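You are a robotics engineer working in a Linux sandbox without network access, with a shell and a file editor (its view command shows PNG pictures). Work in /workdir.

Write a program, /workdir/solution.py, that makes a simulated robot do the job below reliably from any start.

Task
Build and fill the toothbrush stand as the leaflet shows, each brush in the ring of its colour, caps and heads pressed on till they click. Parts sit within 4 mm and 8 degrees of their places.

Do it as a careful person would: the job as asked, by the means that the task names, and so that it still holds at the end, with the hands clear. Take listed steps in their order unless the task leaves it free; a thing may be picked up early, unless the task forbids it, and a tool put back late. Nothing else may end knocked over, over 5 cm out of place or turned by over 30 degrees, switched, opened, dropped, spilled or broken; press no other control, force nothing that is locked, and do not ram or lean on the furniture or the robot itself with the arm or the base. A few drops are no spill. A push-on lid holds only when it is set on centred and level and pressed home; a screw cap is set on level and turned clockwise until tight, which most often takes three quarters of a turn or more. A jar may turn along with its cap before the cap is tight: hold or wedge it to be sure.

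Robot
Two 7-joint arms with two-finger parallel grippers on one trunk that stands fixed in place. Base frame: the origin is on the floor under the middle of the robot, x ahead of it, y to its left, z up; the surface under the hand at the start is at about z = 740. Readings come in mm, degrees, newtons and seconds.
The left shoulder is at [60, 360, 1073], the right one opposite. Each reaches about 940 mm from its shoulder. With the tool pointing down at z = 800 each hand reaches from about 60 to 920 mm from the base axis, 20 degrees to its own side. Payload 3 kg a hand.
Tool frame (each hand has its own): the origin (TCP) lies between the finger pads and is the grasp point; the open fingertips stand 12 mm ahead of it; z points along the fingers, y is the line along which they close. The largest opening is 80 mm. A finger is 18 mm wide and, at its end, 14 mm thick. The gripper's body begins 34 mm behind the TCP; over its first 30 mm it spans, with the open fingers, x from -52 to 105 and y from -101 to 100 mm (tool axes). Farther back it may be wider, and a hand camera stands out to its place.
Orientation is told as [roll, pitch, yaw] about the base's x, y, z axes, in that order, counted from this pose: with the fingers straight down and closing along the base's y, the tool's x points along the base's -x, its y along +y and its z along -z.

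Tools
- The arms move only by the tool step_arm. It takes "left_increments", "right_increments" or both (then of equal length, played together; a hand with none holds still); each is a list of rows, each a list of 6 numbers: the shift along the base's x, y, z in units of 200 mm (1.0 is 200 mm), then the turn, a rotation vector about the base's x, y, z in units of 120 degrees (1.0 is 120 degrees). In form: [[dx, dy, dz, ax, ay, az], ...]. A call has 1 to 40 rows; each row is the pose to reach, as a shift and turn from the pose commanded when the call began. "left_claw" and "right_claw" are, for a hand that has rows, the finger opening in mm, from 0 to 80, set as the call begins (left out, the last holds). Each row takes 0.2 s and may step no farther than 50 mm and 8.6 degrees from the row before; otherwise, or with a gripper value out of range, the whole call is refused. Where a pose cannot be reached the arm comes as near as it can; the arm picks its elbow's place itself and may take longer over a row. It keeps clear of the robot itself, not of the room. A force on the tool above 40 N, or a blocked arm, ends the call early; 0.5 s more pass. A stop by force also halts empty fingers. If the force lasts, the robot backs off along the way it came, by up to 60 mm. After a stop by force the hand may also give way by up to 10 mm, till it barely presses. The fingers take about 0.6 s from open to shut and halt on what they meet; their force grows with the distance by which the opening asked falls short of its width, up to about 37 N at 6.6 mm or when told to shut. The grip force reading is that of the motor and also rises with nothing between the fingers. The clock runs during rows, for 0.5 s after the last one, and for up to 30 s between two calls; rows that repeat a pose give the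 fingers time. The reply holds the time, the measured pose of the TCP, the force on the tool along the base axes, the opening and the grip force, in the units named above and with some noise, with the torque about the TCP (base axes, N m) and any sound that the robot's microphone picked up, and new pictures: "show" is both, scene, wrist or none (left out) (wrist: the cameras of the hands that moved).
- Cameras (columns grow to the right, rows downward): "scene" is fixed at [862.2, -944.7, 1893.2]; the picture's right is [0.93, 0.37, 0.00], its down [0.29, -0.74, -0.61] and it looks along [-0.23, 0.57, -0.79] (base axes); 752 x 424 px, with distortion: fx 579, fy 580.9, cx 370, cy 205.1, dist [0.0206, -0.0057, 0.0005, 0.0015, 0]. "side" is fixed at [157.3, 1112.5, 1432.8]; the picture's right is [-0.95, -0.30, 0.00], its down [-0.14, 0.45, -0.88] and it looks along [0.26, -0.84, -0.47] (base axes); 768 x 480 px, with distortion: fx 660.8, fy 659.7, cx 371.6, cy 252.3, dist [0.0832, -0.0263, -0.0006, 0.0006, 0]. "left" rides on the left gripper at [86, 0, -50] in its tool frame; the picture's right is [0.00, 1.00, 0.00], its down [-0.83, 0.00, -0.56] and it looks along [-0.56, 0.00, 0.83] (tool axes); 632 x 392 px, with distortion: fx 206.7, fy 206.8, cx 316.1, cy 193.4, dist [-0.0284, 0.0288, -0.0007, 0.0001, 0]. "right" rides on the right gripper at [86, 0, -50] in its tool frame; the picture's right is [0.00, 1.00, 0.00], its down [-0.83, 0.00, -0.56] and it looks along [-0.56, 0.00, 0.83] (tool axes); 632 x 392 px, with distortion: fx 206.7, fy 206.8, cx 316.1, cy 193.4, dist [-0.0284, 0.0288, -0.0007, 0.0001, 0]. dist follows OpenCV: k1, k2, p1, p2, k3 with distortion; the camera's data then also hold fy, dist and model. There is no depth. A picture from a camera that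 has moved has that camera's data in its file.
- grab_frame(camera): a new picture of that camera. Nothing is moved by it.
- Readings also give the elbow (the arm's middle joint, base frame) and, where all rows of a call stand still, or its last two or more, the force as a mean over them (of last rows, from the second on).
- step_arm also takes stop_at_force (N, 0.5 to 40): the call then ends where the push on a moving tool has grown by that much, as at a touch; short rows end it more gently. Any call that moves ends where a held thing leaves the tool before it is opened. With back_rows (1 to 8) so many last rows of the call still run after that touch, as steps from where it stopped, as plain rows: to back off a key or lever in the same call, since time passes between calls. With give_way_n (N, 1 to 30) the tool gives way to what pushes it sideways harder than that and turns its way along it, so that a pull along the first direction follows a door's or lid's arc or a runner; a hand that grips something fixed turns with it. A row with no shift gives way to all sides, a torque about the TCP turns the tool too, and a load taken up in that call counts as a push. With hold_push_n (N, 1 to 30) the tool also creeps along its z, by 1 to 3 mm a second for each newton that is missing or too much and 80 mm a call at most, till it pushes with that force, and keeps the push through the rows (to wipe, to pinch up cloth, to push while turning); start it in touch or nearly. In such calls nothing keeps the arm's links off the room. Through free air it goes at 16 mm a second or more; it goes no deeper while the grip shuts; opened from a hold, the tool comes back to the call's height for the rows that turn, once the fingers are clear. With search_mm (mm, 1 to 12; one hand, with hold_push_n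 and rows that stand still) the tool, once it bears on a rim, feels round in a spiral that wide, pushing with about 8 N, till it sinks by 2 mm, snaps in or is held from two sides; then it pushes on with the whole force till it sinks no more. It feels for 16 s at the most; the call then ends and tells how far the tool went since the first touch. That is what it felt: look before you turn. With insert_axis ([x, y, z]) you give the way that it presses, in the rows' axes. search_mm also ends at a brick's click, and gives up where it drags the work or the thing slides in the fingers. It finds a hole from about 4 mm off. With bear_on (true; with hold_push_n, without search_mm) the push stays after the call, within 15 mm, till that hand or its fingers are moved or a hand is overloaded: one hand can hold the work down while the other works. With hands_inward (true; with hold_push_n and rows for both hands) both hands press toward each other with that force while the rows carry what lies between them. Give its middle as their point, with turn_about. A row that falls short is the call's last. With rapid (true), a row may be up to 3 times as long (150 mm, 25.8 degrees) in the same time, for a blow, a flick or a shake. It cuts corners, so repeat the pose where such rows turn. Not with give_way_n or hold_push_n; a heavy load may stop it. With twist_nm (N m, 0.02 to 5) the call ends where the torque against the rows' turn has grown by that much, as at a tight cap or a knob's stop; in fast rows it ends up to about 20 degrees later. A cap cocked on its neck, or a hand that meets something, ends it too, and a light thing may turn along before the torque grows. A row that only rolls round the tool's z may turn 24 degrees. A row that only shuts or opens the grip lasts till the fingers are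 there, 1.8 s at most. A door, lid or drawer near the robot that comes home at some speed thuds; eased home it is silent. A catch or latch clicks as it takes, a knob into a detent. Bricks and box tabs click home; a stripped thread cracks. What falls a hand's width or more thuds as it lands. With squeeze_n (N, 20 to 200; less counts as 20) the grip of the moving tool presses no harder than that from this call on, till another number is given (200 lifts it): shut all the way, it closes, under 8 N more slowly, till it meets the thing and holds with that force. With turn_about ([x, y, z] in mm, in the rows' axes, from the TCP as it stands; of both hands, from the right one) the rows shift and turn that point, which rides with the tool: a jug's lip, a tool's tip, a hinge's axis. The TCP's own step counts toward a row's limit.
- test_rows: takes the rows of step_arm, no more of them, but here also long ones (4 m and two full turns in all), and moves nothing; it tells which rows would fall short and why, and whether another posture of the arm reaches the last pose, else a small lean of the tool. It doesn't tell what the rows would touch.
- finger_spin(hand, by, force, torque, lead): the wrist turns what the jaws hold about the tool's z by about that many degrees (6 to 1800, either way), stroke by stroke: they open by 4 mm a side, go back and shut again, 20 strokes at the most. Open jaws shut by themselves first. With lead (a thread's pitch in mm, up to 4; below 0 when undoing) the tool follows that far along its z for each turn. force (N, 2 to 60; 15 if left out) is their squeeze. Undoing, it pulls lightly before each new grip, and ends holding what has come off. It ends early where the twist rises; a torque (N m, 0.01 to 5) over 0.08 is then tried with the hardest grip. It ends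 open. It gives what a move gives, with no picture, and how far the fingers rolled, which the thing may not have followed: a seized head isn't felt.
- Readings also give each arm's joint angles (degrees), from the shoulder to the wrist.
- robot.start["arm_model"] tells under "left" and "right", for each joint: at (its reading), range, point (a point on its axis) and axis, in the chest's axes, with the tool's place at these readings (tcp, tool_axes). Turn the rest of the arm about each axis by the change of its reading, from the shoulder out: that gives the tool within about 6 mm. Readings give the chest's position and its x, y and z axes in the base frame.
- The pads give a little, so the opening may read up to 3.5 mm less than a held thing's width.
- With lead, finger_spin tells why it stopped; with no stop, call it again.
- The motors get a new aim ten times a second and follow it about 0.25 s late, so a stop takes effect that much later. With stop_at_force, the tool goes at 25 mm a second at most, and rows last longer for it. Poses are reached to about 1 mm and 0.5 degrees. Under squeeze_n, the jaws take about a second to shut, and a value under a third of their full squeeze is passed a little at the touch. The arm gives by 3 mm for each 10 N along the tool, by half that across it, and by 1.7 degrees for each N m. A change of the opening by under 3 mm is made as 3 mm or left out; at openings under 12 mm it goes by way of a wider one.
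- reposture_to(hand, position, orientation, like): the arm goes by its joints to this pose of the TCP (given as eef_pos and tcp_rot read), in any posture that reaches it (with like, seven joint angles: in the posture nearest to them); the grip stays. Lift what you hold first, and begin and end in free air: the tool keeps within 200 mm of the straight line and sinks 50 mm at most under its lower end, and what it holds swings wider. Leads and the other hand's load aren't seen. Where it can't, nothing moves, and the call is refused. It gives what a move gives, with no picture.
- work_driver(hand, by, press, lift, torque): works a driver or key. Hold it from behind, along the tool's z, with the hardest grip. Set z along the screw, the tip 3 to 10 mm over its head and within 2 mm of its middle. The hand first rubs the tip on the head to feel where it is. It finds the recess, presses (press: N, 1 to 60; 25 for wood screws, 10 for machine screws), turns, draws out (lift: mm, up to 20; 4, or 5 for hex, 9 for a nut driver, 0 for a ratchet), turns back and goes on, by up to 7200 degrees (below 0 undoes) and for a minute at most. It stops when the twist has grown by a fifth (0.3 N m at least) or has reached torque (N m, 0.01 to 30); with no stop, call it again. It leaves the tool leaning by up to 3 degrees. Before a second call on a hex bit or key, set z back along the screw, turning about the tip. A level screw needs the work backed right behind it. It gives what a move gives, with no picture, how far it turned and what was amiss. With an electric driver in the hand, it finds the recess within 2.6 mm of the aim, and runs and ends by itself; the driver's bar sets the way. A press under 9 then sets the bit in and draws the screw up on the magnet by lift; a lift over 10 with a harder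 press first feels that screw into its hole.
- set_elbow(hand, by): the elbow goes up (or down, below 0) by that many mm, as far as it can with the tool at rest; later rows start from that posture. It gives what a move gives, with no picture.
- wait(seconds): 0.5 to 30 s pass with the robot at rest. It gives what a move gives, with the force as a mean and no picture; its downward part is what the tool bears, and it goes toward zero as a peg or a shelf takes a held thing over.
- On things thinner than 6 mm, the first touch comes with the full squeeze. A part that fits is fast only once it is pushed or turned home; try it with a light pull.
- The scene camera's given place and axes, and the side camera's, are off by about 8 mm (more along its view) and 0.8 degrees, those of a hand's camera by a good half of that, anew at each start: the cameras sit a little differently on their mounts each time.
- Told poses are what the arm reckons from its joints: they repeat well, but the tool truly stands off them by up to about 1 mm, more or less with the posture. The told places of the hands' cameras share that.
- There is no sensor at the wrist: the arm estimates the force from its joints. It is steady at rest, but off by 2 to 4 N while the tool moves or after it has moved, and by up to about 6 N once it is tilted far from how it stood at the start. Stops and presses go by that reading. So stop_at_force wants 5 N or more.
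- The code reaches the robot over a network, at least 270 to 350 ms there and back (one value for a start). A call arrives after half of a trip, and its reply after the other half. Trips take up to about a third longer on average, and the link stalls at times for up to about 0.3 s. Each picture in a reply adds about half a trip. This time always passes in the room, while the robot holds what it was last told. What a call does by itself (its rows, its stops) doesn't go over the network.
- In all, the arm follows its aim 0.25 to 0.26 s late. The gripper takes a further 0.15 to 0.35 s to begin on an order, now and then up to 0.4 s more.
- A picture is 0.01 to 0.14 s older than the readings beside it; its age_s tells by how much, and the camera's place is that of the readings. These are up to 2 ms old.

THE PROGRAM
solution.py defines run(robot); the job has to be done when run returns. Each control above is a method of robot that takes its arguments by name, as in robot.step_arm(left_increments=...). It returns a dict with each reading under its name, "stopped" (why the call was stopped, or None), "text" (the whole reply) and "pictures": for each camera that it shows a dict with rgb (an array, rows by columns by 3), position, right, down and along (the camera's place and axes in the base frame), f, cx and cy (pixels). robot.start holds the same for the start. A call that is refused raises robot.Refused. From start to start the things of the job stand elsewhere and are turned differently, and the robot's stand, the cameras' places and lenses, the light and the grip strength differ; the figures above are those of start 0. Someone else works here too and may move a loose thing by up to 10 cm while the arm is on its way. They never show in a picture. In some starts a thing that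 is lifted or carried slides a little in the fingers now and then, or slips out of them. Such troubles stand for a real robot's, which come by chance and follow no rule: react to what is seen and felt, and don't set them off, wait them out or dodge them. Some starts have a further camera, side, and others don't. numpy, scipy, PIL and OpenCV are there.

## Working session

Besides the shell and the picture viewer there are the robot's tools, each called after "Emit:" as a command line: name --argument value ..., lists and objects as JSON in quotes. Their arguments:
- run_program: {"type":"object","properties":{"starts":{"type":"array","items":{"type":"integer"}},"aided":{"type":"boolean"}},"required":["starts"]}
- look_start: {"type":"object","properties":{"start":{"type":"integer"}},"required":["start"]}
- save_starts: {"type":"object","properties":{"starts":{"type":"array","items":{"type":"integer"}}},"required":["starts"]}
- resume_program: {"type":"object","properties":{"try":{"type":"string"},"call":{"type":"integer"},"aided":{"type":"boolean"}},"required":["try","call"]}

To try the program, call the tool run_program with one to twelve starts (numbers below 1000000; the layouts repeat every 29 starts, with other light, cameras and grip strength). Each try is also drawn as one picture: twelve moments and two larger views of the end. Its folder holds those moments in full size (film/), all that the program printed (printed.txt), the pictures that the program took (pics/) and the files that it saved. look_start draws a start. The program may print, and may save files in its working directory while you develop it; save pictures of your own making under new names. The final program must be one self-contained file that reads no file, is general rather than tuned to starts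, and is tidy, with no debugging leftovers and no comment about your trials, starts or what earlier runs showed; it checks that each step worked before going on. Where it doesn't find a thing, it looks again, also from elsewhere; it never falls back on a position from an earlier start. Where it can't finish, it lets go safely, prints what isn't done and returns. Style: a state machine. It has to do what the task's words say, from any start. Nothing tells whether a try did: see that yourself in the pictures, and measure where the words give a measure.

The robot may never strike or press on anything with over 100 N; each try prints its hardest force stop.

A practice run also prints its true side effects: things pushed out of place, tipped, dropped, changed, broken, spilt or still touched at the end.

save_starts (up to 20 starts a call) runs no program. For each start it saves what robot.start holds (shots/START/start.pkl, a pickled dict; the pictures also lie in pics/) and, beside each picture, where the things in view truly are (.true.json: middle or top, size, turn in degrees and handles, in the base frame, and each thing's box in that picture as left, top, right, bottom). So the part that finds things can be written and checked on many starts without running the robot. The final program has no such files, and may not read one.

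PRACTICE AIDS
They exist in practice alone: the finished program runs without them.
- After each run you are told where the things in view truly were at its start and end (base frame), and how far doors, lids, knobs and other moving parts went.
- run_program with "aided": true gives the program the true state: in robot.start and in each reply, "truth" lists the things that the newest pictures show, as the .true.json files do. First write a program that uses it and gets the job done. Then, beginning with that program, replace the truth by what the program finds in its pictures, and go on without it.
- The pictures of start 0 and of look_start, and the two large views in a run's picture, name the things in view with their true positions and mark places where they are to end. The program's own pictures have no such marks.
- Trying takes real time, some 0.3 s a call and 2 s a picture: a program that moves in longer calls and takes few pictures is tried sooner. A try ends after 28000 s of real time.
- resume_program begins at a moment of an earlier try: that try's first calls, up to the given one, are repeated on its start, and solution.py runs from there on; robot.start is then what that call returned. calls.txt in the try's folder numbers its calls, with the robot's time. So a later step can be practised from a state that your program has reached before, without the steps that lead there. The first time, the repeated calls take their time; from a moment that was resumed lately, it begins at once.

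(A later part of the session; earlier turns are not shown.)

```bash
cd /workdir/w; cat p/40_arm*
```

```text
# --------------------------------------------------------------------------------- arms

FINGERS_DOWN = np.diag([-1.0, 1.0, -1.0])
FINGER_TIP, FINGER_HALF_WIDTH = 12.4, 9.0
CAMERA_PLACE, CAMERA_WAY = np.array([86.0, 0.0, -50.0]), np.array([-0.56, 0.0, 0.83])
UPPER_ARM, FOREARM, FOREARM_BEND, WRIST_OFFSET, WRIST_BACK = 326.6, 392.8, 12.1, 88.0, 207.0
MOST_SLANT, CLEARANCE = 64, 20
Posture = collections.namedtuple('Posture', 'spare inner twist bend roll heading')


class Slipped(Exception):
    """The held part has left the fingers."""


class Blocked(Exception):
    """The arm did not get where it was sent."""


def stance(yaw, tilt=0.0, skew=0.0):
    """The tool's axes: heading yaw, tilted about its closing line (camera up) and skewed across it."""
    return turn('z', yaw) @ turn('y', tilt) @ turn('x', skew) @ FINGERS_DOWN


def heading(tool):
    return np.degrees(np.arctan2(-tool.R[0, 1], tool.R[1, 1]))


@functools.cache
def hand_body():
    return Thing('hand', Pose(), solids=[
        box(-50, -34, 23, 101, 'grey'), box(-100, -50, 31, 101, 'grey'), box(-82, -46, 11, 16, 'dark', -41),
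        box(-12, 12, 12, 12, 'dark', 97, z=-67, R=turn('y', -34)), box(-30, 30, 6, 6, 'dark', 58, z=-84, R=turn('y', 67)),
        box(-113, -100, 45, 45, 'grey'), rod(-310, -113, 90, 90, 'grey')])


@functools.cache
def hand_fingers(opening):
    half = opening / 2
    return Thing('fingers', Pose(), solids=[solid for side in (-1, 1) for solid in (
        box(-7, FINGER_TIP, FINGER_HALF_WIDTH, 7, 'dark', y=side * (half + 7)),
        box(-10, 10, FINGER_HALF_WIDTH, 3.6, 'grey', y=side * (half + 16.7), z=-14.5, R=turn('x', side * 34)),
        box(-34, -22, 10, 7.5, 'grey', y=side * (half + 18.7)))])


def hand_gaps(tool, opening, things):
    """How far the hand's body and its fingers stay from the things and the table."""
    gaps = []
    for piece in (hand_body(), hand_fingers(round(opening))):
        piece.pose = tool
        gaps.append(min(piece.clearance(things), piece.points[:, 2].min() - TABLE))
    return gaps


class Arm:
    def __init__(self, robot, name):
        self.robot, self.name, self.side = robot, name, 1 if name == 'left' else -1
        joints = robot.start['arm_model'][name]
        chest = Pose(robot.start['chest position'], np.transpose(robot.start['chest axes']))
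        self.shoulder = chest.apply(joints['point'][1])
        self.roll_range = sorted(np.multiply(joints['range'][6], -np.sign(joints['axis'][0][2])))
        self.lens, self.part, self.in_hand, self.held_width, self.heard_click = Lens(), None, None, 0.0, False
        self.home = Pose((540, self.side * 740, 1060), stance(self.side * 30))
        self.read(robot.start)
        self.aim, self.first_joints = self.pose, list(map(float, self.joints))

    def read(self, reply):
        angles = reply[f'{self.name}_tcp_rot']
        self.pose = Pose(reply[f'{self.name}_eef_pos'], turn('xyz', angles) @ FINGERS_DOWN)
        self.opening, self.stopped = reply[f'{self.name}_width'], reply.get('stopped')
        self.joints = reply[f'{self.name}_joint angles']
        self.heard_click |= 'snap' in str(reply.get('heard'))
        if self.part:
            self.part.pose = self.pose * self.in_hand

    def hold(self, part):
        self.part, self.in_hand, self.held_width = part, self.pose.inverse() * part.pose, self.opening
        self.heard_click, part.origin = False, part.pose

    def posture(self, tool):
        """How the arm holds a pose with its elbow up: the reach to spare, the wrist's distance from the
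        shoulder in plan, the three wrist joints' angles, and the tool's heading counted on from the last."""
        along = tool.R[:, 2]
        flange = tool.p - WRIST_BACK * along - self.shoulder
        forearm = flange
        for _ in range(3):
            crank = forearm - (forearm @ along) * along
            crank /= math.hypot(*crank) + 1e-9
            x, y, z = flange - WRIST_OFFSET * crank
            span, bearing = math.hypot(x, y, z), math.atan2(y, x)
            closing = min(1.0, (span ** 2 + FOREARM ** 2 - UPPER_ARM ** 2) / (2 * span * FOREARM))
            pitch = math.acos(closing) - math.asin(z / span) + math.radians(FOREARM_BEND)
            forearm = np.array([math.cos(pitch) * math.cos(bearing), math.cos(pitch) * math.sin(bearing), -math.sin(pitch)])
        sideways = np.array([-math.sin(bearing), math.cos(bearing), 0])
        twist, bend = np.degrees(np.arccos(np.clip([np.linalg.det([crank, along, sideways]), forearm @ along], -1, 1)))
        middle = sum(self.roll_range) / 2
        roll = wrap(math.degrees(math.atan2(*-(crank @ tool.R)[1::-1])) - middle) + middle
        counted = math.degrees(bearing) + roll
        return Posture(UPPER_ARM + FOREARM - span, math.hypot(x, y), twist, bend, roll, counted + wrap(heading(tool) - counted))

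    def strain(self, tool):
        """A cost for how near a pose, and the way up from it, come to the arm's limits."""
        low, high = self.posture(tool), self.posture(tool.raised(120))
        spare, folded = sorted((low.spare, high.spare))
        roll_spare = min(low.roll - self.roll_range[0], self.roll_range[1] - low.roll)
        if spare < 5 or folded > 490 or roll_spare < 9 or low.inner < 130 or low.twist > 125 or low.bend < 10:
            return np.inf
        return max(0, 45 - spare) / 12 + max(0, folded - 460) / 15 + max(0, 25 - roll_spare) / 10 \
            + max(0, 235 - low.inner) / 30 + max(0, low.twist - 70) / 20 \
            + max(0, 25 - low.bend) / 8 + max(0, 145 - tool.lean) / 10

    def between(self, start, goal, step, angle):
        """Poses from start to goal, turning the way that the last joint allows."""
        swing = self.posture(goal).heading - self.posture(start).heading
        if abs(wrap(swing)) < 8:
            swing = wrap(swing)
        rest = to_vector(turn('z', -swing) @ goal.R @ start.R.T)
        count = max(1, int(np.ceil(max(length(goal.p - start.p) / step, np.hypot(swing, length(rest)) / angle))))
        return [Pose(start.p + share * (goal.p - start.p), turn('z', share * swing) @ from_vector(share * rest) @ start.R)
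                for share in np.arange(1, count + 1) / count]

    def through(self, goals, step, angle):
        return [self.between(start, goal, step, angle) for start, goal in zip([self.pose] + goals, goals)]

    def rows(self, poses):
        """Poses as rows of step_arm; the turns are counted on beyond half a circle."""
        rows, last = [], np.zeros(3)
        for pose in poses:
            vector = to_vector(pose.R @ self.pose.R.T)
            last = min((vector, vector - 360 * unit(vector)), key=lambda option: length(option - last))
            rows.append([*map(float, (pose.p - self.pose.p) / 200), *map(float, last / 120)])
        return rows

    def can_follow(self, goals):
        """Asks the robot whether the tool can go through these poses in turn."""
        poses = sum(self.through(goals, 400, 60), [])
        try:
            reply = self.robot.test_rows(**{f'{self.name}_increments': self.rows(poses)})
        except self.robot.Refused:
            return True
        return not any('fall short' in key and value for key, value in reply.items())

    def call(self, poses, look=False, claw=None, **options):
        """One call of step_arm. Gives its reply, with a View under 'view' if asked to look."""
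        if claw is not None:
            options[f'{self.name}_claw'] = float(claw)
        reply = dict(self.robot.step_arm(**{f'{self.name}_increments': self.rows(poses)}, **options,
                                         show='wrist' if look else 'none'))
        self.read(reply)
        self.aim = self.pose if self.stopped else poses[-1]
        if self.part and (self.opening < 0.5 * self.held_width or 'left the tool' in (self.stopped or '')):
            self.part = None
            raise Slipped
        if look:
            reply['view'] = View(reply['pictures'][self.name], self.pose, self.opening, self.lens, self.part)
        return reply

    def move(self, *goals, step=None, look=False, claw=None):
        """Goes through free air by way of these poses. Gives a View from the last if asked."""
        legs = self.through(list(goals), step or (32 if self.part else 46), 7.8)
        poses = [pose for leg in legs for pose in leg + leg[-1:]][:None if look else -1]
        while poses:
            turned = np.cumsum([length(to_vector(b.R @ a.R.T)) for a, b in zip([self.pose] + poses, poses)])
            count = min(40, int((turned < 170).sum()))
            reply = self.call(poses[:count], look and count >= len(poses), claw)
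            if self.stopped or length(self.pose.p - self.aim.p) > 12:
                self.aim = self.pose
                raise Blocked
            poses = self.between(self.pose, poses[count], 46, 7.8) + poses[count + 1:] if poses[count:] else []
            claw = None
        return reply.get('view')

    def feel(self, goal, force, step):
        """Goes towards a pose in short steps and stops at a touch. A push that it does not feel is taken back."""
        while True:
            poses = self.between(self.pose, goal, step, 2.0)
            self.call(poses[:40], stop_at_force=force)
            if self.stopped or len(poses) <= 40 or length(self.pose.p - self.aim.p) > 4:
                break
        if length(self.aim.p - self.pose.p) > 1.5:
            self.call([self.pose.shifted(self.pose.p - self.aim.p)])
            self.aim = self.pose

    def grip(self, opening, look=False):
        if opening > self.opening:
            self.part = None
        return self.call([self.pose] * 2, look, opening).get('view')

    def raise_elbow(self):
        """Brings the elbow back up if it has swung out to the side."""
        if abs(self.joints[2]) > 35:
            self.read(self.robot.set_elbow(hand=self.name, by=300))
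            self.aim = self.pose

    @property
    def is_twisted(self):
        return abs(self.joints[2]) > 65

    def untwist(self):
        """At its home, brings the arm back to the kind of posture that it began with."""
        self.raise_elbow()
        if self.is_twisted:
            with contextlib.suppress(self.robot.Refused):
                self.read(self.robot.reposture_to(hand=self.name, position=self.home.p.tolist(), like=self.first_joints,
                                                  orientation=[0.0, 0.0, float(heading(self.home))]))
                self.aim = self.pose

    def look(self):
        return self.call([self.pose], look=True)['view']

    def route(self, goal, things, opening=None):
        """Up, across and down to a pose: as low as keeps the hand and its load clear of the things."""
        others = [thing for thing in things if thing is not self.part]
        opening, best = max(self.opening, opening or 0), (-np.inf, None)
        for pull, height in itertools.product((0, 120), np.arange(min(self.pose.p[2], goal.p[2]), 1130, 20)):
            start, end = (pose.raised(max(0, height - pose.p[2])) for pose in (self.pose, goal))
            way = [start] + [pose.shifted((-pull, 0, 0)) for pose in (start, end) if pull] + [end]
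            least = np.inf
            for tool in (tool for a, b in zip(way, way[1:]) for tool in [a] + self.between(a, b, 25, 12)):
                least = min(least, self.gap(tool, opening, others))
                if least < best[0]:
                    break
            if least > best[0]:
                best = least, way + [goal]
            if least > CLEARANCE:
                break
        way = [self.pose] + (self.late_rise(*best[1][:2], others) + best[1][1:] if self.part else best[1])
        return [b for a, b in zip(way, way[1:]) if b is goal or length(b.p - a.p) + length(to_vector(b.R @ a.R.T)) > 1]

    def late_rise(self, start, end, things):
        """The first poses of a way across from start to end, lowered while nothing is under the load."""
        line, best = [start] + self.between(start, end, 25, 12), (0, [start])
        for drop in np.arange(20, start.p[2] - self.pose.p[2], 20):
            clear = list(itertools.takewhile(lambda tool: self.gap(tool.raised(-drop), self.opening, things) > CLEARANCE, line))
            if len(clear) > 3 and drop * (len(clear) - 2) > best[0]:
                best = drop * (len(clear) - 2), [start.raised(-drop), clear[-2].raised(-drop), clear[-2]]
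        return best[1]

    def gap(self, tool, opening, things):
        """How far the hand and its load would stay from the things and the table."""
        gaps = hand_gaps(tool, opening, things)
        if self.part:
            load = copy.copy(self.part)
            load.pose = tool * self.in_hand
            gaps += [load.clearance(things), load.points[:, 2].min() - TABLE]
        return min(gaps)

    def viewpoints(self, point, distance, best_tilt, things):
        """Free poses from which the camera has a point in the middle of its picture, the easiest first."""
        found = []
        for yaw, tilt in itertools.product(range(-180, 180, 20), (20, 5, -12)):
            axes = stance(yaw, tilt)
            tool = Pose(point - axes @ (CAMERA_PLACE + distance * CAMERA_WAY), axes)
            cost = self.strain(tool) + abs(tilt - best_tilt) / (30 if best_tilt > 0 else 12)
            if cost < 4 and self.gap(tool, 80, things) > CLEARANCE:
                found.append((cost + abs(self.posture(tool).heading - self.posture(self.pose).heading) / 300, tool))
        return [tool for _, tool in sorted(found, key=lambda entry: entry[0])]
```

```bash
cd /workdir/w; cat p/50_plan*
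```

```text
# ----------------------------------------------------------------------------- planning

Handling = collections.namedtuple('Handling', 'tip widths entry symmetry clicks holds lean')
Grip = collections.namedtuple('Grip', 'pose width cost')
End = collections.namedtuple('End', 'pose spin cost')
ANY_WAY = range(-180, 180, 10)
SIDEWAYS = [yaw for yaw in ANY_WAY if 40 <= abs(yaw) <= 140]
# tip: the fingertips' height on the part; widths: the part's width for each heading of the tool on it;
# entry: how far over its seat it first meets its counterpart; symmetry: turns that look alike;
# holds: where along it it is taken when it lies; lean: how slantwise it may be let go and still stand.
HANDLING = {
    'board': Handling(40, {0: 44, 180: 44, 90: 10, -90: 10}, 10, (0, 180), False, (32, 45), 3),
    'shelf': Handling(0, {0: 44, 180: 44}, 20, (0,), False, (), 0),
    'cap': Handling(3, dict.fromkeys(ANY_WAY, 20), 10, ANY_WAY, True, (7, 10), 27),
    'handle': Handling(86, dict.fromkeys(SIDEWAYS, 26), 68, (0,), False, (50, 65, 85, 35), 3),
    'head': Handling(24, dict.fromkeys(SIDEWAYS, 12), 16, (0,), True, (12, 28, 38), 5),
    'timer': Handling(50, dict.fromkeys(ANY_WAY, 24), 10, ANY_WAY, False, (60, 8), 5),
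    'dispenser': Handling(76, dict.fromkeys(ANY_WAY, 31), 10, ANY_WAY, False, (45, 65, 86, 25), 5),
    'cup': Handling(50, dict.fromkeys(ANY_WAY, 47), 9, ANY_WAY, False, (40, 55, 20), 10)}
TILTS = range(-28, 50, 7)
TOPPLED = 30
FAR_REACH = 785
STOPOVER_COST, MOST_COST = 6, 40


class Transfer:
    """One way to take a part somewhere: the arm, its grip and the end, which is either
    the part's seat, turned by spin, or (with no spin) a spot on the table."""

    def __init__(self, arm, part, grip, end, cost):
        self.arm, self.part, self.grip, self.end, self.cost = arm, part, grip, end, cost
        self.opening = grip.width + (12 if part.kind in ('handle', 'shelf') else 20)

    @property
    def to_seat(self):
        return self.end.spin is not None


def finger_drop(axes):
    """How far the fingers' lowest corner lies under the TCP."""
    return (FINGER_TIP, FINGER_HALF_WIDTH) @ np.abs(axes[2, [2, 0]])


def standing_grips(part):
    """The tool's possible poses on a part that stands. The shelf may also be taken off its middle or askew."""
    handling, grips, is_shelf = HANDLING[part.kind], [], part.kind == 'shelf'
    tip = max(handling.tip, TABLE + 2.8 - part.pose.p[2])
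    skews = (0, -7, 7, -13, 13) if is_shelf and part.pose.p[2] > TABLE + 10 else (0,)
    offsets = (0, -30, 30, -75, 75) if is_shelf else (0,)
    for (yaw, width), tilt, skew, offset in itertools.product(handling.widths.items(), TILTS, skews, offsets):
        axes = stance(yaw, tilt, skew)
        cost = abs(tilt) / 7 + max(0, -tilt) / 20 + (12 + abs(skew) / 2 if skew else 0) + abs(offset) / 12
        if part.kind == 'board' and width < 44:
            cost += 5
        if part.kind in ('handle', 'head'):
            cost += abs(yaw - 90) / 200 if yaw > 0 else 1.2
        grips.append(Grip(Pose((offset, 0, tip + finger_drop(axes)), axes), width, cost))
    return grips


def fallen_grips(part, hinge):
    """The tool's possible poses on a fallen part, with the fingers closing along hinge."""
    handling, grips = HANDLING[part.kind], []
    across = hinge @ part.pose.R
    width = handling.widths[90] if abs(across[0]) > abs(across[1]) else max(handling.widths.values())
    yaw = np.degrees(np.arctan2(-hinge[0], hinge[1]))
    for flip, tilt, height in itertools.product((0, 180), range(-33, 50, 3), handling.holds):
        axes, point = stance(yaw + flip, tilt), part.pose.apply((0, 0, height))
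        back = max(0, TABLE + 2.8 + finger_drop(axes) - point[2]) / -axes[2, 2]
        tool = Pose(point - back * axes[:, 2], axes)
        if hand_gaps(tool, 80, [part])[0] > 0.5:
            grips.append(Grip(part.pose.inverse() * tool, width, max(0, back - 10) + handling.holds.index(height) / 3))
    return grips


def seat_ends(seat, kind):
    return [End(seat * Pose(R=turn('z', spin)), spin, 0) for spin in HANDLING[kind].symmetry]


def crowding(tool, opening, things):
    """A cost for how near the hand comes to other things."""
    body, fingers = hand_gaps(tool, opening, things)
    return np.inf if body < 3 or fingers < 1.5 else max(0, 16 - body) / 4 + max(0, 7 - fingers) / 2


def transfers(arms, part, grips, ends, scene):
    """The ways to take a part to one of the ends, the best first."""
    others, queue, known = [thing for thing in scene if thing is not part], [], {}

    def remembered(function, subject, tool, *more):
        key = (subject, *np.round(tool.p), *np.round(tool.R.ravel(), 2) + 0.0)
        if key not in known:
            known[key] = function(tool, *more)
        return known[key]

    for arm, grip in itertools.product(arms, grips):
        pick = part.pose * grip.pose
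        cost, start = grip.cost + arm.strain(pick) + max(0, -arm.side * pick.p[1]) / 300, arm.posture(pick).heading
        for end in ends if cost < MOST_COST else ():
            place = end.pose * grip.pose
            if place.R[2, 2] < -np.cos(np.radians(MOST_SLANT)):
                strain, swing = remembered(lambda tool: (arm.strain(tool), arm.posture(tool).heading), arm, place)
                total = cost + end.cost + strain + abs(swing - start) / 400 + abs(swing) / 900
                if total < MOST_COST:
                    queue.append((total, len(queue), False, Transfer(arm, part, grip, end, total)))
    heapq.heapify(queue)
    while queue:
        _, number, checked, way = heapq.heappop(queue)
        if checked:
            yield way
            continue
        for tool in (part.pose * way.grip.pose, way.end.pose * way.grip.pose):
            if way.cost < MOST_COST:
                way.cost += remembered(crowding, way.opening, tool, way.opening, others)
        if way.cost < MOST_COST:
            heapq.heappush(queue, (way.cost, number, True, way))


def best(*streams, count):
    """The cheapest transfers out of several ordered streams."""
    return list(itertools.islice(heapq.merge(*streams, key=lambda way: way.cost), count))


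def free_spots(part, arms, scene, table):
    """Places on bare table with room round them, the handiest first."""
    others = [thing for thing in scene if thing is not part]
    places = grid(*(np.arange(low, high, 30) for low, high in zip(table.low, table.high)), [TABLE])
    room = np.min([table.room(places)] + [thing.distance(places + UP * z) for thing in others for z in (5, 50)], 0)
    reach = np.array([length((places - arm.shoulder)[:, :2]) for arm in arms])
    cost = np.maximum(0, 120 - room) / 15 + np.maximum(0, reach.max(0) - 680) / 25 \
        + np.maximum(0, 380 - reach.min(0)) / 25 + length((places - part.pose.p)[:, :2]) / 250
    chosen = []
    for index in np.argsort(cost):
        if room[index] > 50 and len(chosen) < 12 and all(length(places[index] - other) > 70 for other in chosen):
            chosen.append(places[index])
    return chosen


def spot_ends(part, place, scene, table, axes=np.eye(3), hover=7.0):
    """Ends at a place on the table for a part with these axes, turned each way that leaves it room.
    They hover a little, as the fingers may touch down first."""
    ends, trial = [], copy.copy(part)
    for yaw in range(-180, 180, 30):
        trial.pose = Pose(place, turn('z', yaw) @ axes)
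        trial.pose = trial.pose.raised(TABLE + hover - trial.points[:, 2].min())
        if table.room(trial.points).min() > 10 and trial.clearance([t for t in scene if t is not part]) > 20:
            ends.append(End(trial.pose, None, 0))
    return ends


def stopovers(arms, part, seat, scene, table):
    """Ways to stand a part on the table so that it can be taken on to its seat from there."""
    found, others = [], [thing for thing in scene if thing is not part]
    is_round = len(HANDLING[part.kind].symmetry) > 2
    for place in free_spots(part, arms, scene, table):
        ends, parked = spot_ends(part, place, scene, table), copy.copy(part)
        for group in [ends] if is_round and ends else [[end] for end in ends]:
            parked.pose = upright(*place, group[0].pose.yaw)
            for onward in best(transfers(arms, parked, standing_grips(parked), seat_ends(seat, part.kind), others), count=1):
                for way in best(transfers(arms, part, standing_grips(part), group, scene), count=2):
                    way.cost += onward.cost + STOPOVER_COST
                    found.append(way)
        if len(found) >= 10:
            break
    return found


def rightings(arms, part, scene, table):
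    """Ways to stand a fallen part up on the table. One that is upside down is first laid on its side;
    one that lies where the hand cannot turn it is first laid elsewhere."""
    lean, slack = part.pose.lean, HANDLING[part.kind].lean
    if lean > 180 - TOPPLED:
        hinges = [turn('z', yaw) @ part.pose.R[:, 0] for yaw in (90, 0)]
        turns = [(hinge, angle, 0) for hinge in hinges for angle in (-90, 90)] + [(hinge, 0, 18) for hinge in hinges]
    else:
        hinge = unit(np.cross(part.pose.R[:, 2], UP))
        turns = [(hinge, lean - share * slack, 3 * share) for share in (0, 0.6, 1)] + [(hinge, lean - 90, 18)]
    ways, places = [], [place for place in free_spots(part, arms, scene, table) if length(place - part.centre) > 60][:5]
    for hinge, angle, cost in turns:
        ends = [end._replace(cost=cost + rank / 3) for rank, place in enumerate(places)
                for end in spot_ends(part, place, scene, table, from_vector(hinge * angle) @ part.pose.R, 0)]
        ways += best(transfers(arms, part, fallen_grips(part, hinge), ends, scene), count=25)
    return ways


def drawings(arms, base, scene):
    """Ways to draw the base a little towards the nearer arm by a knob, if its shelf would be out of reach."""
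    gap = min(((arm.shoulder - base.pose.apply((0, 40, 0))) * (1, 1, 0) for arm in arms), key=length)
    if length(gap) < FAR_REACH:
        return []
    moved, ends = copy.copy(base), []
    for angle in (0, -20, 20, -40, 40):
        moved.pose = base.pose.shifted(turn('z', angle) @ unit(gap) * 40)
        if moved.clearance([thing for thing in scene if thing is not base]) > 8:
            ends.append(End(moved.pose, None, abs(angle) / 8))
    grips = [Grip(Pose((x, -36, 20.5 + finger_drop(stance(yaw, tilt))), stance(yaw, tilt)), 45, abs(tilt) / 3)
             for x, yaw, tilt in itertools.product((-96, 96), ANY_WAY, (0, -7, 7))]
    return best(transfers(arms, base, grips, ends, scene), count=20)


def ways_to_seat(arms, parts, seat, scene, table):
    """Transfers that bring one of the parts to the seat, or at least a step nearer to it."""
    standing = [part for part in parts if part.pose.lean < TOPPLED]
    ways = best(*(transfers(arms, part, standing_grips(part), seat_ends(seat, part.kind), scene) for part in standing),
                count=30)
    if not ways or ways[0].cost > 10:
        ways += [way for part in standing for way in stopovers(arms, part, seat, scene, table)]
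    return ways or [way for part in parts if part not in standing for way in rightings(arms, part, scene, table)]
```

```bash
cd /workdir/w; sed -n 1,330p p/60_job*
```

```text
# ---------------------------------------------------------------------------------- job

Step = collections.namedtuple('Step', 'kind colour place')
# The leaflet's steps in their order, each with the place of the part's foot on the base.
STEPS = ([Step('board', 'white', (x, 40, 8)) for x in (-122, 122)] + [Step('shelf', 'white', (0, 40, 66))]
         + [Step('cap', 'white', (x, 40, 76)) for x in (-122, 122)]
         + [Step(kind, colour, (x, 40, z)) for kind, z in (('handle', 8), ('head', 120)) for colour, x in RINGS.items()]
         + [Step('timer', 'white', (28, -36, 8)), Step('dispenser', 'white', (-28, -36, 8))]
         + [Step('cup', 'white', (x, -36, 18)) for x in (-96, 96)])
RESTS_ON = {'shelf': 'board', 'cap': 'board', 'handle': 'shelf', 'head': 'handle'}
# Rounds of places to look over the table from: x, y, heading and tilt for the left hand.
OUTLOOKS = (((470, 480, 0, 20), (560, 340, 60, 15), (620, 330, 0, 5), (560, 220, -70, 15), (400, 130, 0, 20)),
            ((420, 560, -40, 15), (660, 480, -30, 0), (640, 100, 20, 0), (380, 60, 50, 20)))
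OUTLOOK_HEIGHT = 1090
# Beliefs from which a thing counts as found, and as worth a nearer look.
SURE, LEAD = 0.45, 0.25
MOST_TRIES, MOST_MISSES = 14, 4


class GiveUp(Exception):
    """The present step cannot be done."""


class Job:
    """The state machine: each state is a method that gives the next state."""

    def __init__(self, robot):
        self.robot = robot
        self.arms = [Arm(robot, name) for name in ('left', 'right')]
        self.unseen = expected_groups()
        self.base = self.unseen[0][0]
        self.scene, self.walls, self.table, self.views = [], [], None, []
        self.placed, self.clicked, self.lost, self.doubted, self.setbacks = {}, set(), [], [], []
        self.arm, self.step, self.way, self.part, self.trails = self.arms[0], None, None, None, {}
        self.rounds = self.tries = self.misses = self.slides = self.inspections = 0
        self.calibrated = self.giving_up = False

    def run(self):
        state = self.survey
        while state:
            try:
                state = state()
            except Slipped:
                state = self.slipped
            except (Blocked, self.robot.Refused):
                state = self.back_off
            except GiveUp:
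                state = self.give_up

    # ------------------------------------------------------------------- moving

    @property
    def obstacles(self):
        return self.scene + self.walls

    def count_try(self):
        self.tries += 1
        if self.tries > MOST_TRIES:
            raise GiveUp

    def go(self, goal, look=False, claw=None):
        return self.arm.move(*self.arm.route(goal, self.obstacles, claw), look=look, claw=claw)

    def park(self):
        self.go(self.arm.home)
        self.arm.untwist()

    def use(self, arm):
        """Changes to that arm, after taking the other out of its way."""
        if arm is not self.arm:
            self.park()
            self.arm = arm

    # ------------------------------------------------------------------ looking

    def look_over_table(self):
        """Views of the whole table, from both hands."""
        views, outlooks = [], OUTLOOKS[self.rounds % len(OUTLOOKS)]
        self.rounds += 1
        for arm in self.arms:
            arm.move(arm.pose.raised(max(0, OUTLOOK_HEIGHT - arm.pose.p[2])), claw=None if arm.part else 80)
        self.arms[1].move(self.arms[1].home)
        for arm in self.arms:
            for x, y, yaw, tilt in outlooks:
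                arm.raise_elbow()
                with contextlib.suppress(Blocked):
                    views.append(arm.move(Pose((x, arm.side * y, OUTLOOK_HEIGHT), stance(arm.side * yaw, tilt)), look=True))
            arm.move(arm.home)
            arm.untwist()
        return views

    def look_round(self, point, distance, tilts):
        """Views of a point from headings well apart, with about these tilts of the tool."""
        arm, views = self.arm, []
        for tilt in tilts:
            arm.raise_elbow()
            tools = [tool for tool in arm.viewpoints(point, distance, tilt, self.obstacles)
                     if all(abs(wrap(heading(tool) - heading(view.tool))) > 65 for view in views)]
            for tool in tools[:8]:
                if arm.can_follow(arm.route(tool, self.obstacles, 80)):
                    views.append(self.go(tool, look=True, claw=None if arm.part else 80))
                    break
        return views

    def look_at(self, thing, distance, tilts):
        """Views of a thing from the hand that is better placed for it."""
        if not self.arm.part:
            self.use(min(self.arms, key=lambda arm: length(thing.centre - arm.shoulder) - 80 * (arm is self.arm)))
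        return self.look_round(thing.centre, distance, tilts)

    def calibrate(self, groups):
        wholes = [as_one(group) for group in groups]
        adjust(self.views, dict.fromkeys(wholes, STANDING), wholes, (7, 5, 4, 3, 2, 1.5), calibrate=True)
        for group, whole in zip(groups, wholes):
            group[0].carry_to(whole.pose)

    def track(self, views, thing, freedom=None, reaches=(5, 3, 2, 1.5)):
        """Refits a thing that should be near its known pose, and tells whether it may be there."""
        start = thing.pose
        if freedom is None:
            freedom = ASKEW if thing.height is None else CLOSE_UP
            thing.level()
        adjust(views, {thing: freedom}, self.scene, reaches)
        share, count = quality(views, thing, self.scene)
        seen = share >= 0.4 or share >= 0.25 and coverage(views, thing, self.scene) > 0.8
        if not seen or count < 12:
            thing.pose = start
        return seen or count < 12

    def track_stand(self):
        """Refits the base and what the present part goes on to. Tells whether the base is still there."""
        for anchor in (thing for thing in self.base.group if thing.kind in ('base', 'shelf')):
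            start = anchor.pose
            if quality(self.views, anchor, self.scene)[1] < 80:
                continue
            if self.track(self.views, anchor, STAND) or self.track(self.views, anchor, STANDING, (20, 12, 8, 5, 3, 2)):
                pose, anchor.pose = anchor.pose, start
                for thing in self.base.group:
                    if thing is anchor or thing.height > anchor.height:
                        thing.pose = pose * start.inverse() * thing.pose
            elif anchor is self.base:
                self.lost.append(anchor)
                return False
        for guide in self.guides():
            if guide.kind != 'shelf' and quality(self.views, guide, self.scene)[1] > 20:
                self.track(self.views, guide, GUIDED)
        return True

    def notice_moves(self):
        """Counts as lost, once each, the loose parts that the last view should show and does not."""
        for thing in self.scene:
            if thing.kind in HANDLING and len(thing.group) == 1 and thing not in (self.part, *self.lost, *self.doubted):
                if is_gone(self.views[-1], thing, self.scene):
                    self.lost.append(thing)
                    self.doubted.append(thing)

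    def admit(self, group):
        """Takes a group of things that has been seen for the first time into the scene."""
        self.unseen.remove(group)
        self.scene += [thing for thing in group if thing not in self.scene]
        for kind in ('handle', 'head') if group[0].kind == 'rack' else ():
            assign_colours(self.views, [thing for thing in group if thing.kind == kind], self.scene)

    def seek(self, reach, least):
        """Looks in the views for the first lost thing, that far round its last place. Gives the belief
        in what it finds, and moves the thing there if that is at least so high."""
        thing = self.lost[0]
        group, is_part = thing.group, thing.kind in HANDLING

        def window(middle):
            return np.clip([middle[:2] - reach, middle[:2] + reach], self.table.low - 30, self.table.high + 30)

        if len(group) > 1 and group is not self.base.group or not is_part:
            share, pose = search_group(self.views, group, self.scene, *window(group[0].pose.p))
            if share > (SURE if is_part else least):
                group[0].carry_to(pose)
            if not is_part or belief(self.views, thing, self.scene) > 0.6:
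                return share
        hints = [thing.pose, thing.origin] if thing.origin else [thing.pose]
        if thing in self.spare_parts():
            hints += [self.seat().raised(height) for height in (0, 5, HANDLING[thing.kind].entry)]
        share, pose = locate(self.views, thing, self.scene, *window(thing.centre), hints)
        if share > least:
            thing.join([])
            thing.pose, thing.height = pose, None
        return share

    # -------------------------------------------------------- the present step

    def spare_parts(self):
        """The parts that the present step could use."""
        return [thing for thing in self.scene if self.step and (thing.kind, thing.colour) == self.step[:2]
                and thing not in self.placed.values()]

    def guides(self):
        """The placed parts that the present part goes on to."""
        kind, _, (x, _, _) = self.step
        return [part for step, part in self.placed.items() if step.kind == RESTS_ON.get(kind)
                and ('shelf' in (kind, step.kind) or step.place[0] == x)]

    def seat(self):
        """The pose in which the present step's part is to end."""
        seat, guides = self.base.pose * Pose(self.step.place), self.guides()
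        if not guides:
            return seat
        if self.step.kind == 'handle':
            points = guides[0].pose.apply([(self.step.place[0], 0, 10)])
        else:
            points = np.array([guide.pose.apply((0, 0, guide.solids[-1 if guide.kind == 'board' else -2].z1))
                               for guide in guides])
        yaw = seat.yaw
        if len(points) == 2:
            yaw += wrap(np.degrees(np.arctan2(*(points[1] - points[0])[1::-1])) - yaw, 180)
        rise = np.mean([guide.pose.p[2] - guide.height for guide in guides])
        return upright(*points.mean(0)[:2], TABLE + self.step.place[2] + rise, yaw)

    def in_seat(self, part, height=0.0):
        """Whether a part stands in the present step's seat, or no more than height over it."""
        error, symmetry = self.seat().inverse() * part.pose, HANDLING[part.kind].symmetry
        turned = 0 if symmetry is ANY_WAY else min(abs(wrap(error.yaw - spin)) for spin in symmetry)
        return length(error.p - np.clip(error.p[2], 0, height) * UP) < 3.2 and error.lean < 6 and turned < 6.5

    def target(self):
        end = self.way.end
        return self.seat() * Pose(R=turn('z', end.spin)) if self.way.to_seat else end.pose

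    @property
    def entry(self):
        return HANDLING[self.part.kind].entry if self.way.to_seat else 0

    @property
    def clicks(self):
        return HANDLING[self.part.kind].clicks and self.way.to_seat

    def tool_for(self, height):
        """The tool's pose that has the held part at this height over its target."""
        return self.target().raised(height) * self.arm.in_hand.inverse()

    def height(self):
        return self.part.pose.p[2] - self.target().p[2]

    def headroom(self, tool):
        """How far the tool has to rise for the fingers to be over the part."""
        return self.part.points[:, 2].max() - tool.p[2] + finger_drop(tool.R) + 2

    # ------------------------------------------------- states: finding the things

    def survey(self):
        self.views += self.look_over_table()
        return self.identify

    def identify(self):
        """Finds the things in the survey's views: first large ones, which calibrate the cameras."""
        self.table = Table(self.views)
        low, high = self.table.low + 20, self.table.high - 20
        self.walls = [Thing('wall', upright(high[0] + 80, 0, TABLE), solids=[box(0, 700, 50, 900, 'grey')])]
        if self.base not in self.scene:
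            for group in self.unseen[:3]:
                group[0].carry_to(search_group(self.views, group, self.scene, low, high)[1])
            self.calibrate(self.unseen[:3])
        for group in list(self.unseen):
            share, pose = search_group(self.views, group, self.scene, low, high)
            group[0].carry_to(pose)
            if share > SURE:
                self.admit(group)
        self.table = Table(self.views, self.scene)
        if self.unseen and self.rounds < len(OUTLOOKS):
            return self.survey
        if self.base not in self.scene:
            raise GiveUp
        return self.refine

    def refine(self):
        """Calibrates both cameras on near views of the base."""
        for arm in self.arms[::-1]:
            self.use(arm)
            self.views += self.look_round(self.base.pose.p, 230, (20, 20, 20, 20))
        self.calibrate([thing.group for thing in self.scene if thing is thing.group[0] and thing.kind != 'leaflet'])
        self.calibrated = True
        self.lost = [group[0] for group in self.unseen if group[0].kind != 'leaflet']
        self.scene += [member for thing in self.lost for member in thing.group]
        return self.draw_near

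    def draw_near(self):
        """Slides the base nearer if it lies at the very end of the arms' reach."""
        for way in drawings(self.arms, self.base, self.obstacles):
            arm, tool = way.arm, self.base.pose * way.grip.pose
            self.use(arm)
            if arm.can_follow(arm.route(tool.raised(50), self.obstacles) + [tool, way.end.pose * way.grip.pose]):
                if self.track([self.go(tool.raised(50), True, way.opening)], self.base, STAND):
                    arm.feel(self.base.pose * way.grip.pose, 10, 3.0)
                    arm.grip(0)
                    if abs(arm.opening - way.grip.width) < 5:
                        arm.feel(arm.pose.shifted((way.end.pose.p - self.base.pose.p) * (1, 1, 0)), 20, 2.5)
                    arm.grip(way.opening)
                    arm.move(arm.pose.raised(60))
                self.lost.insert(0, self.base)
                break
        return self.next_step

    def find(self):
        """Looks for a lost thing round the place where it was last thought to be."""
        thing = self.lost[0]
        self.count_try()
        self.views = self.look_at(thing, 320, (20, 5, 20))
        if thing.kind in HANDLING:
            self.trails.setdefault(thing, thing.pose)
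            return self.examine if self.seek(230, LEAD) > LEAD else self.scan
        if self.seek(160, SURE) <= SURE:
            return self.scan
        if self.lost.pop(0).group in self.unseen:
            self.admit(thing.group)
        return self.next_step

    def scan(self):
        """Looks for a lost thing on the whole table."""
        self.views = self.look_over_table()
        self.seek(2000, 0.1)
        return self.find

    def examine(self):
        """Looks closely at a part from all round, to see how it stands or lies."""
        part = self.lost[0]
        self.views = self.look_at(part, 200, (5, -12, 20, -12))
        share = self.seek(50 + part.radius, LEAD)
        if share > LEAD and part.height is None:
            orient(self.views, part, self.scene)
            share = belief(self.views, part, self.scene)
```

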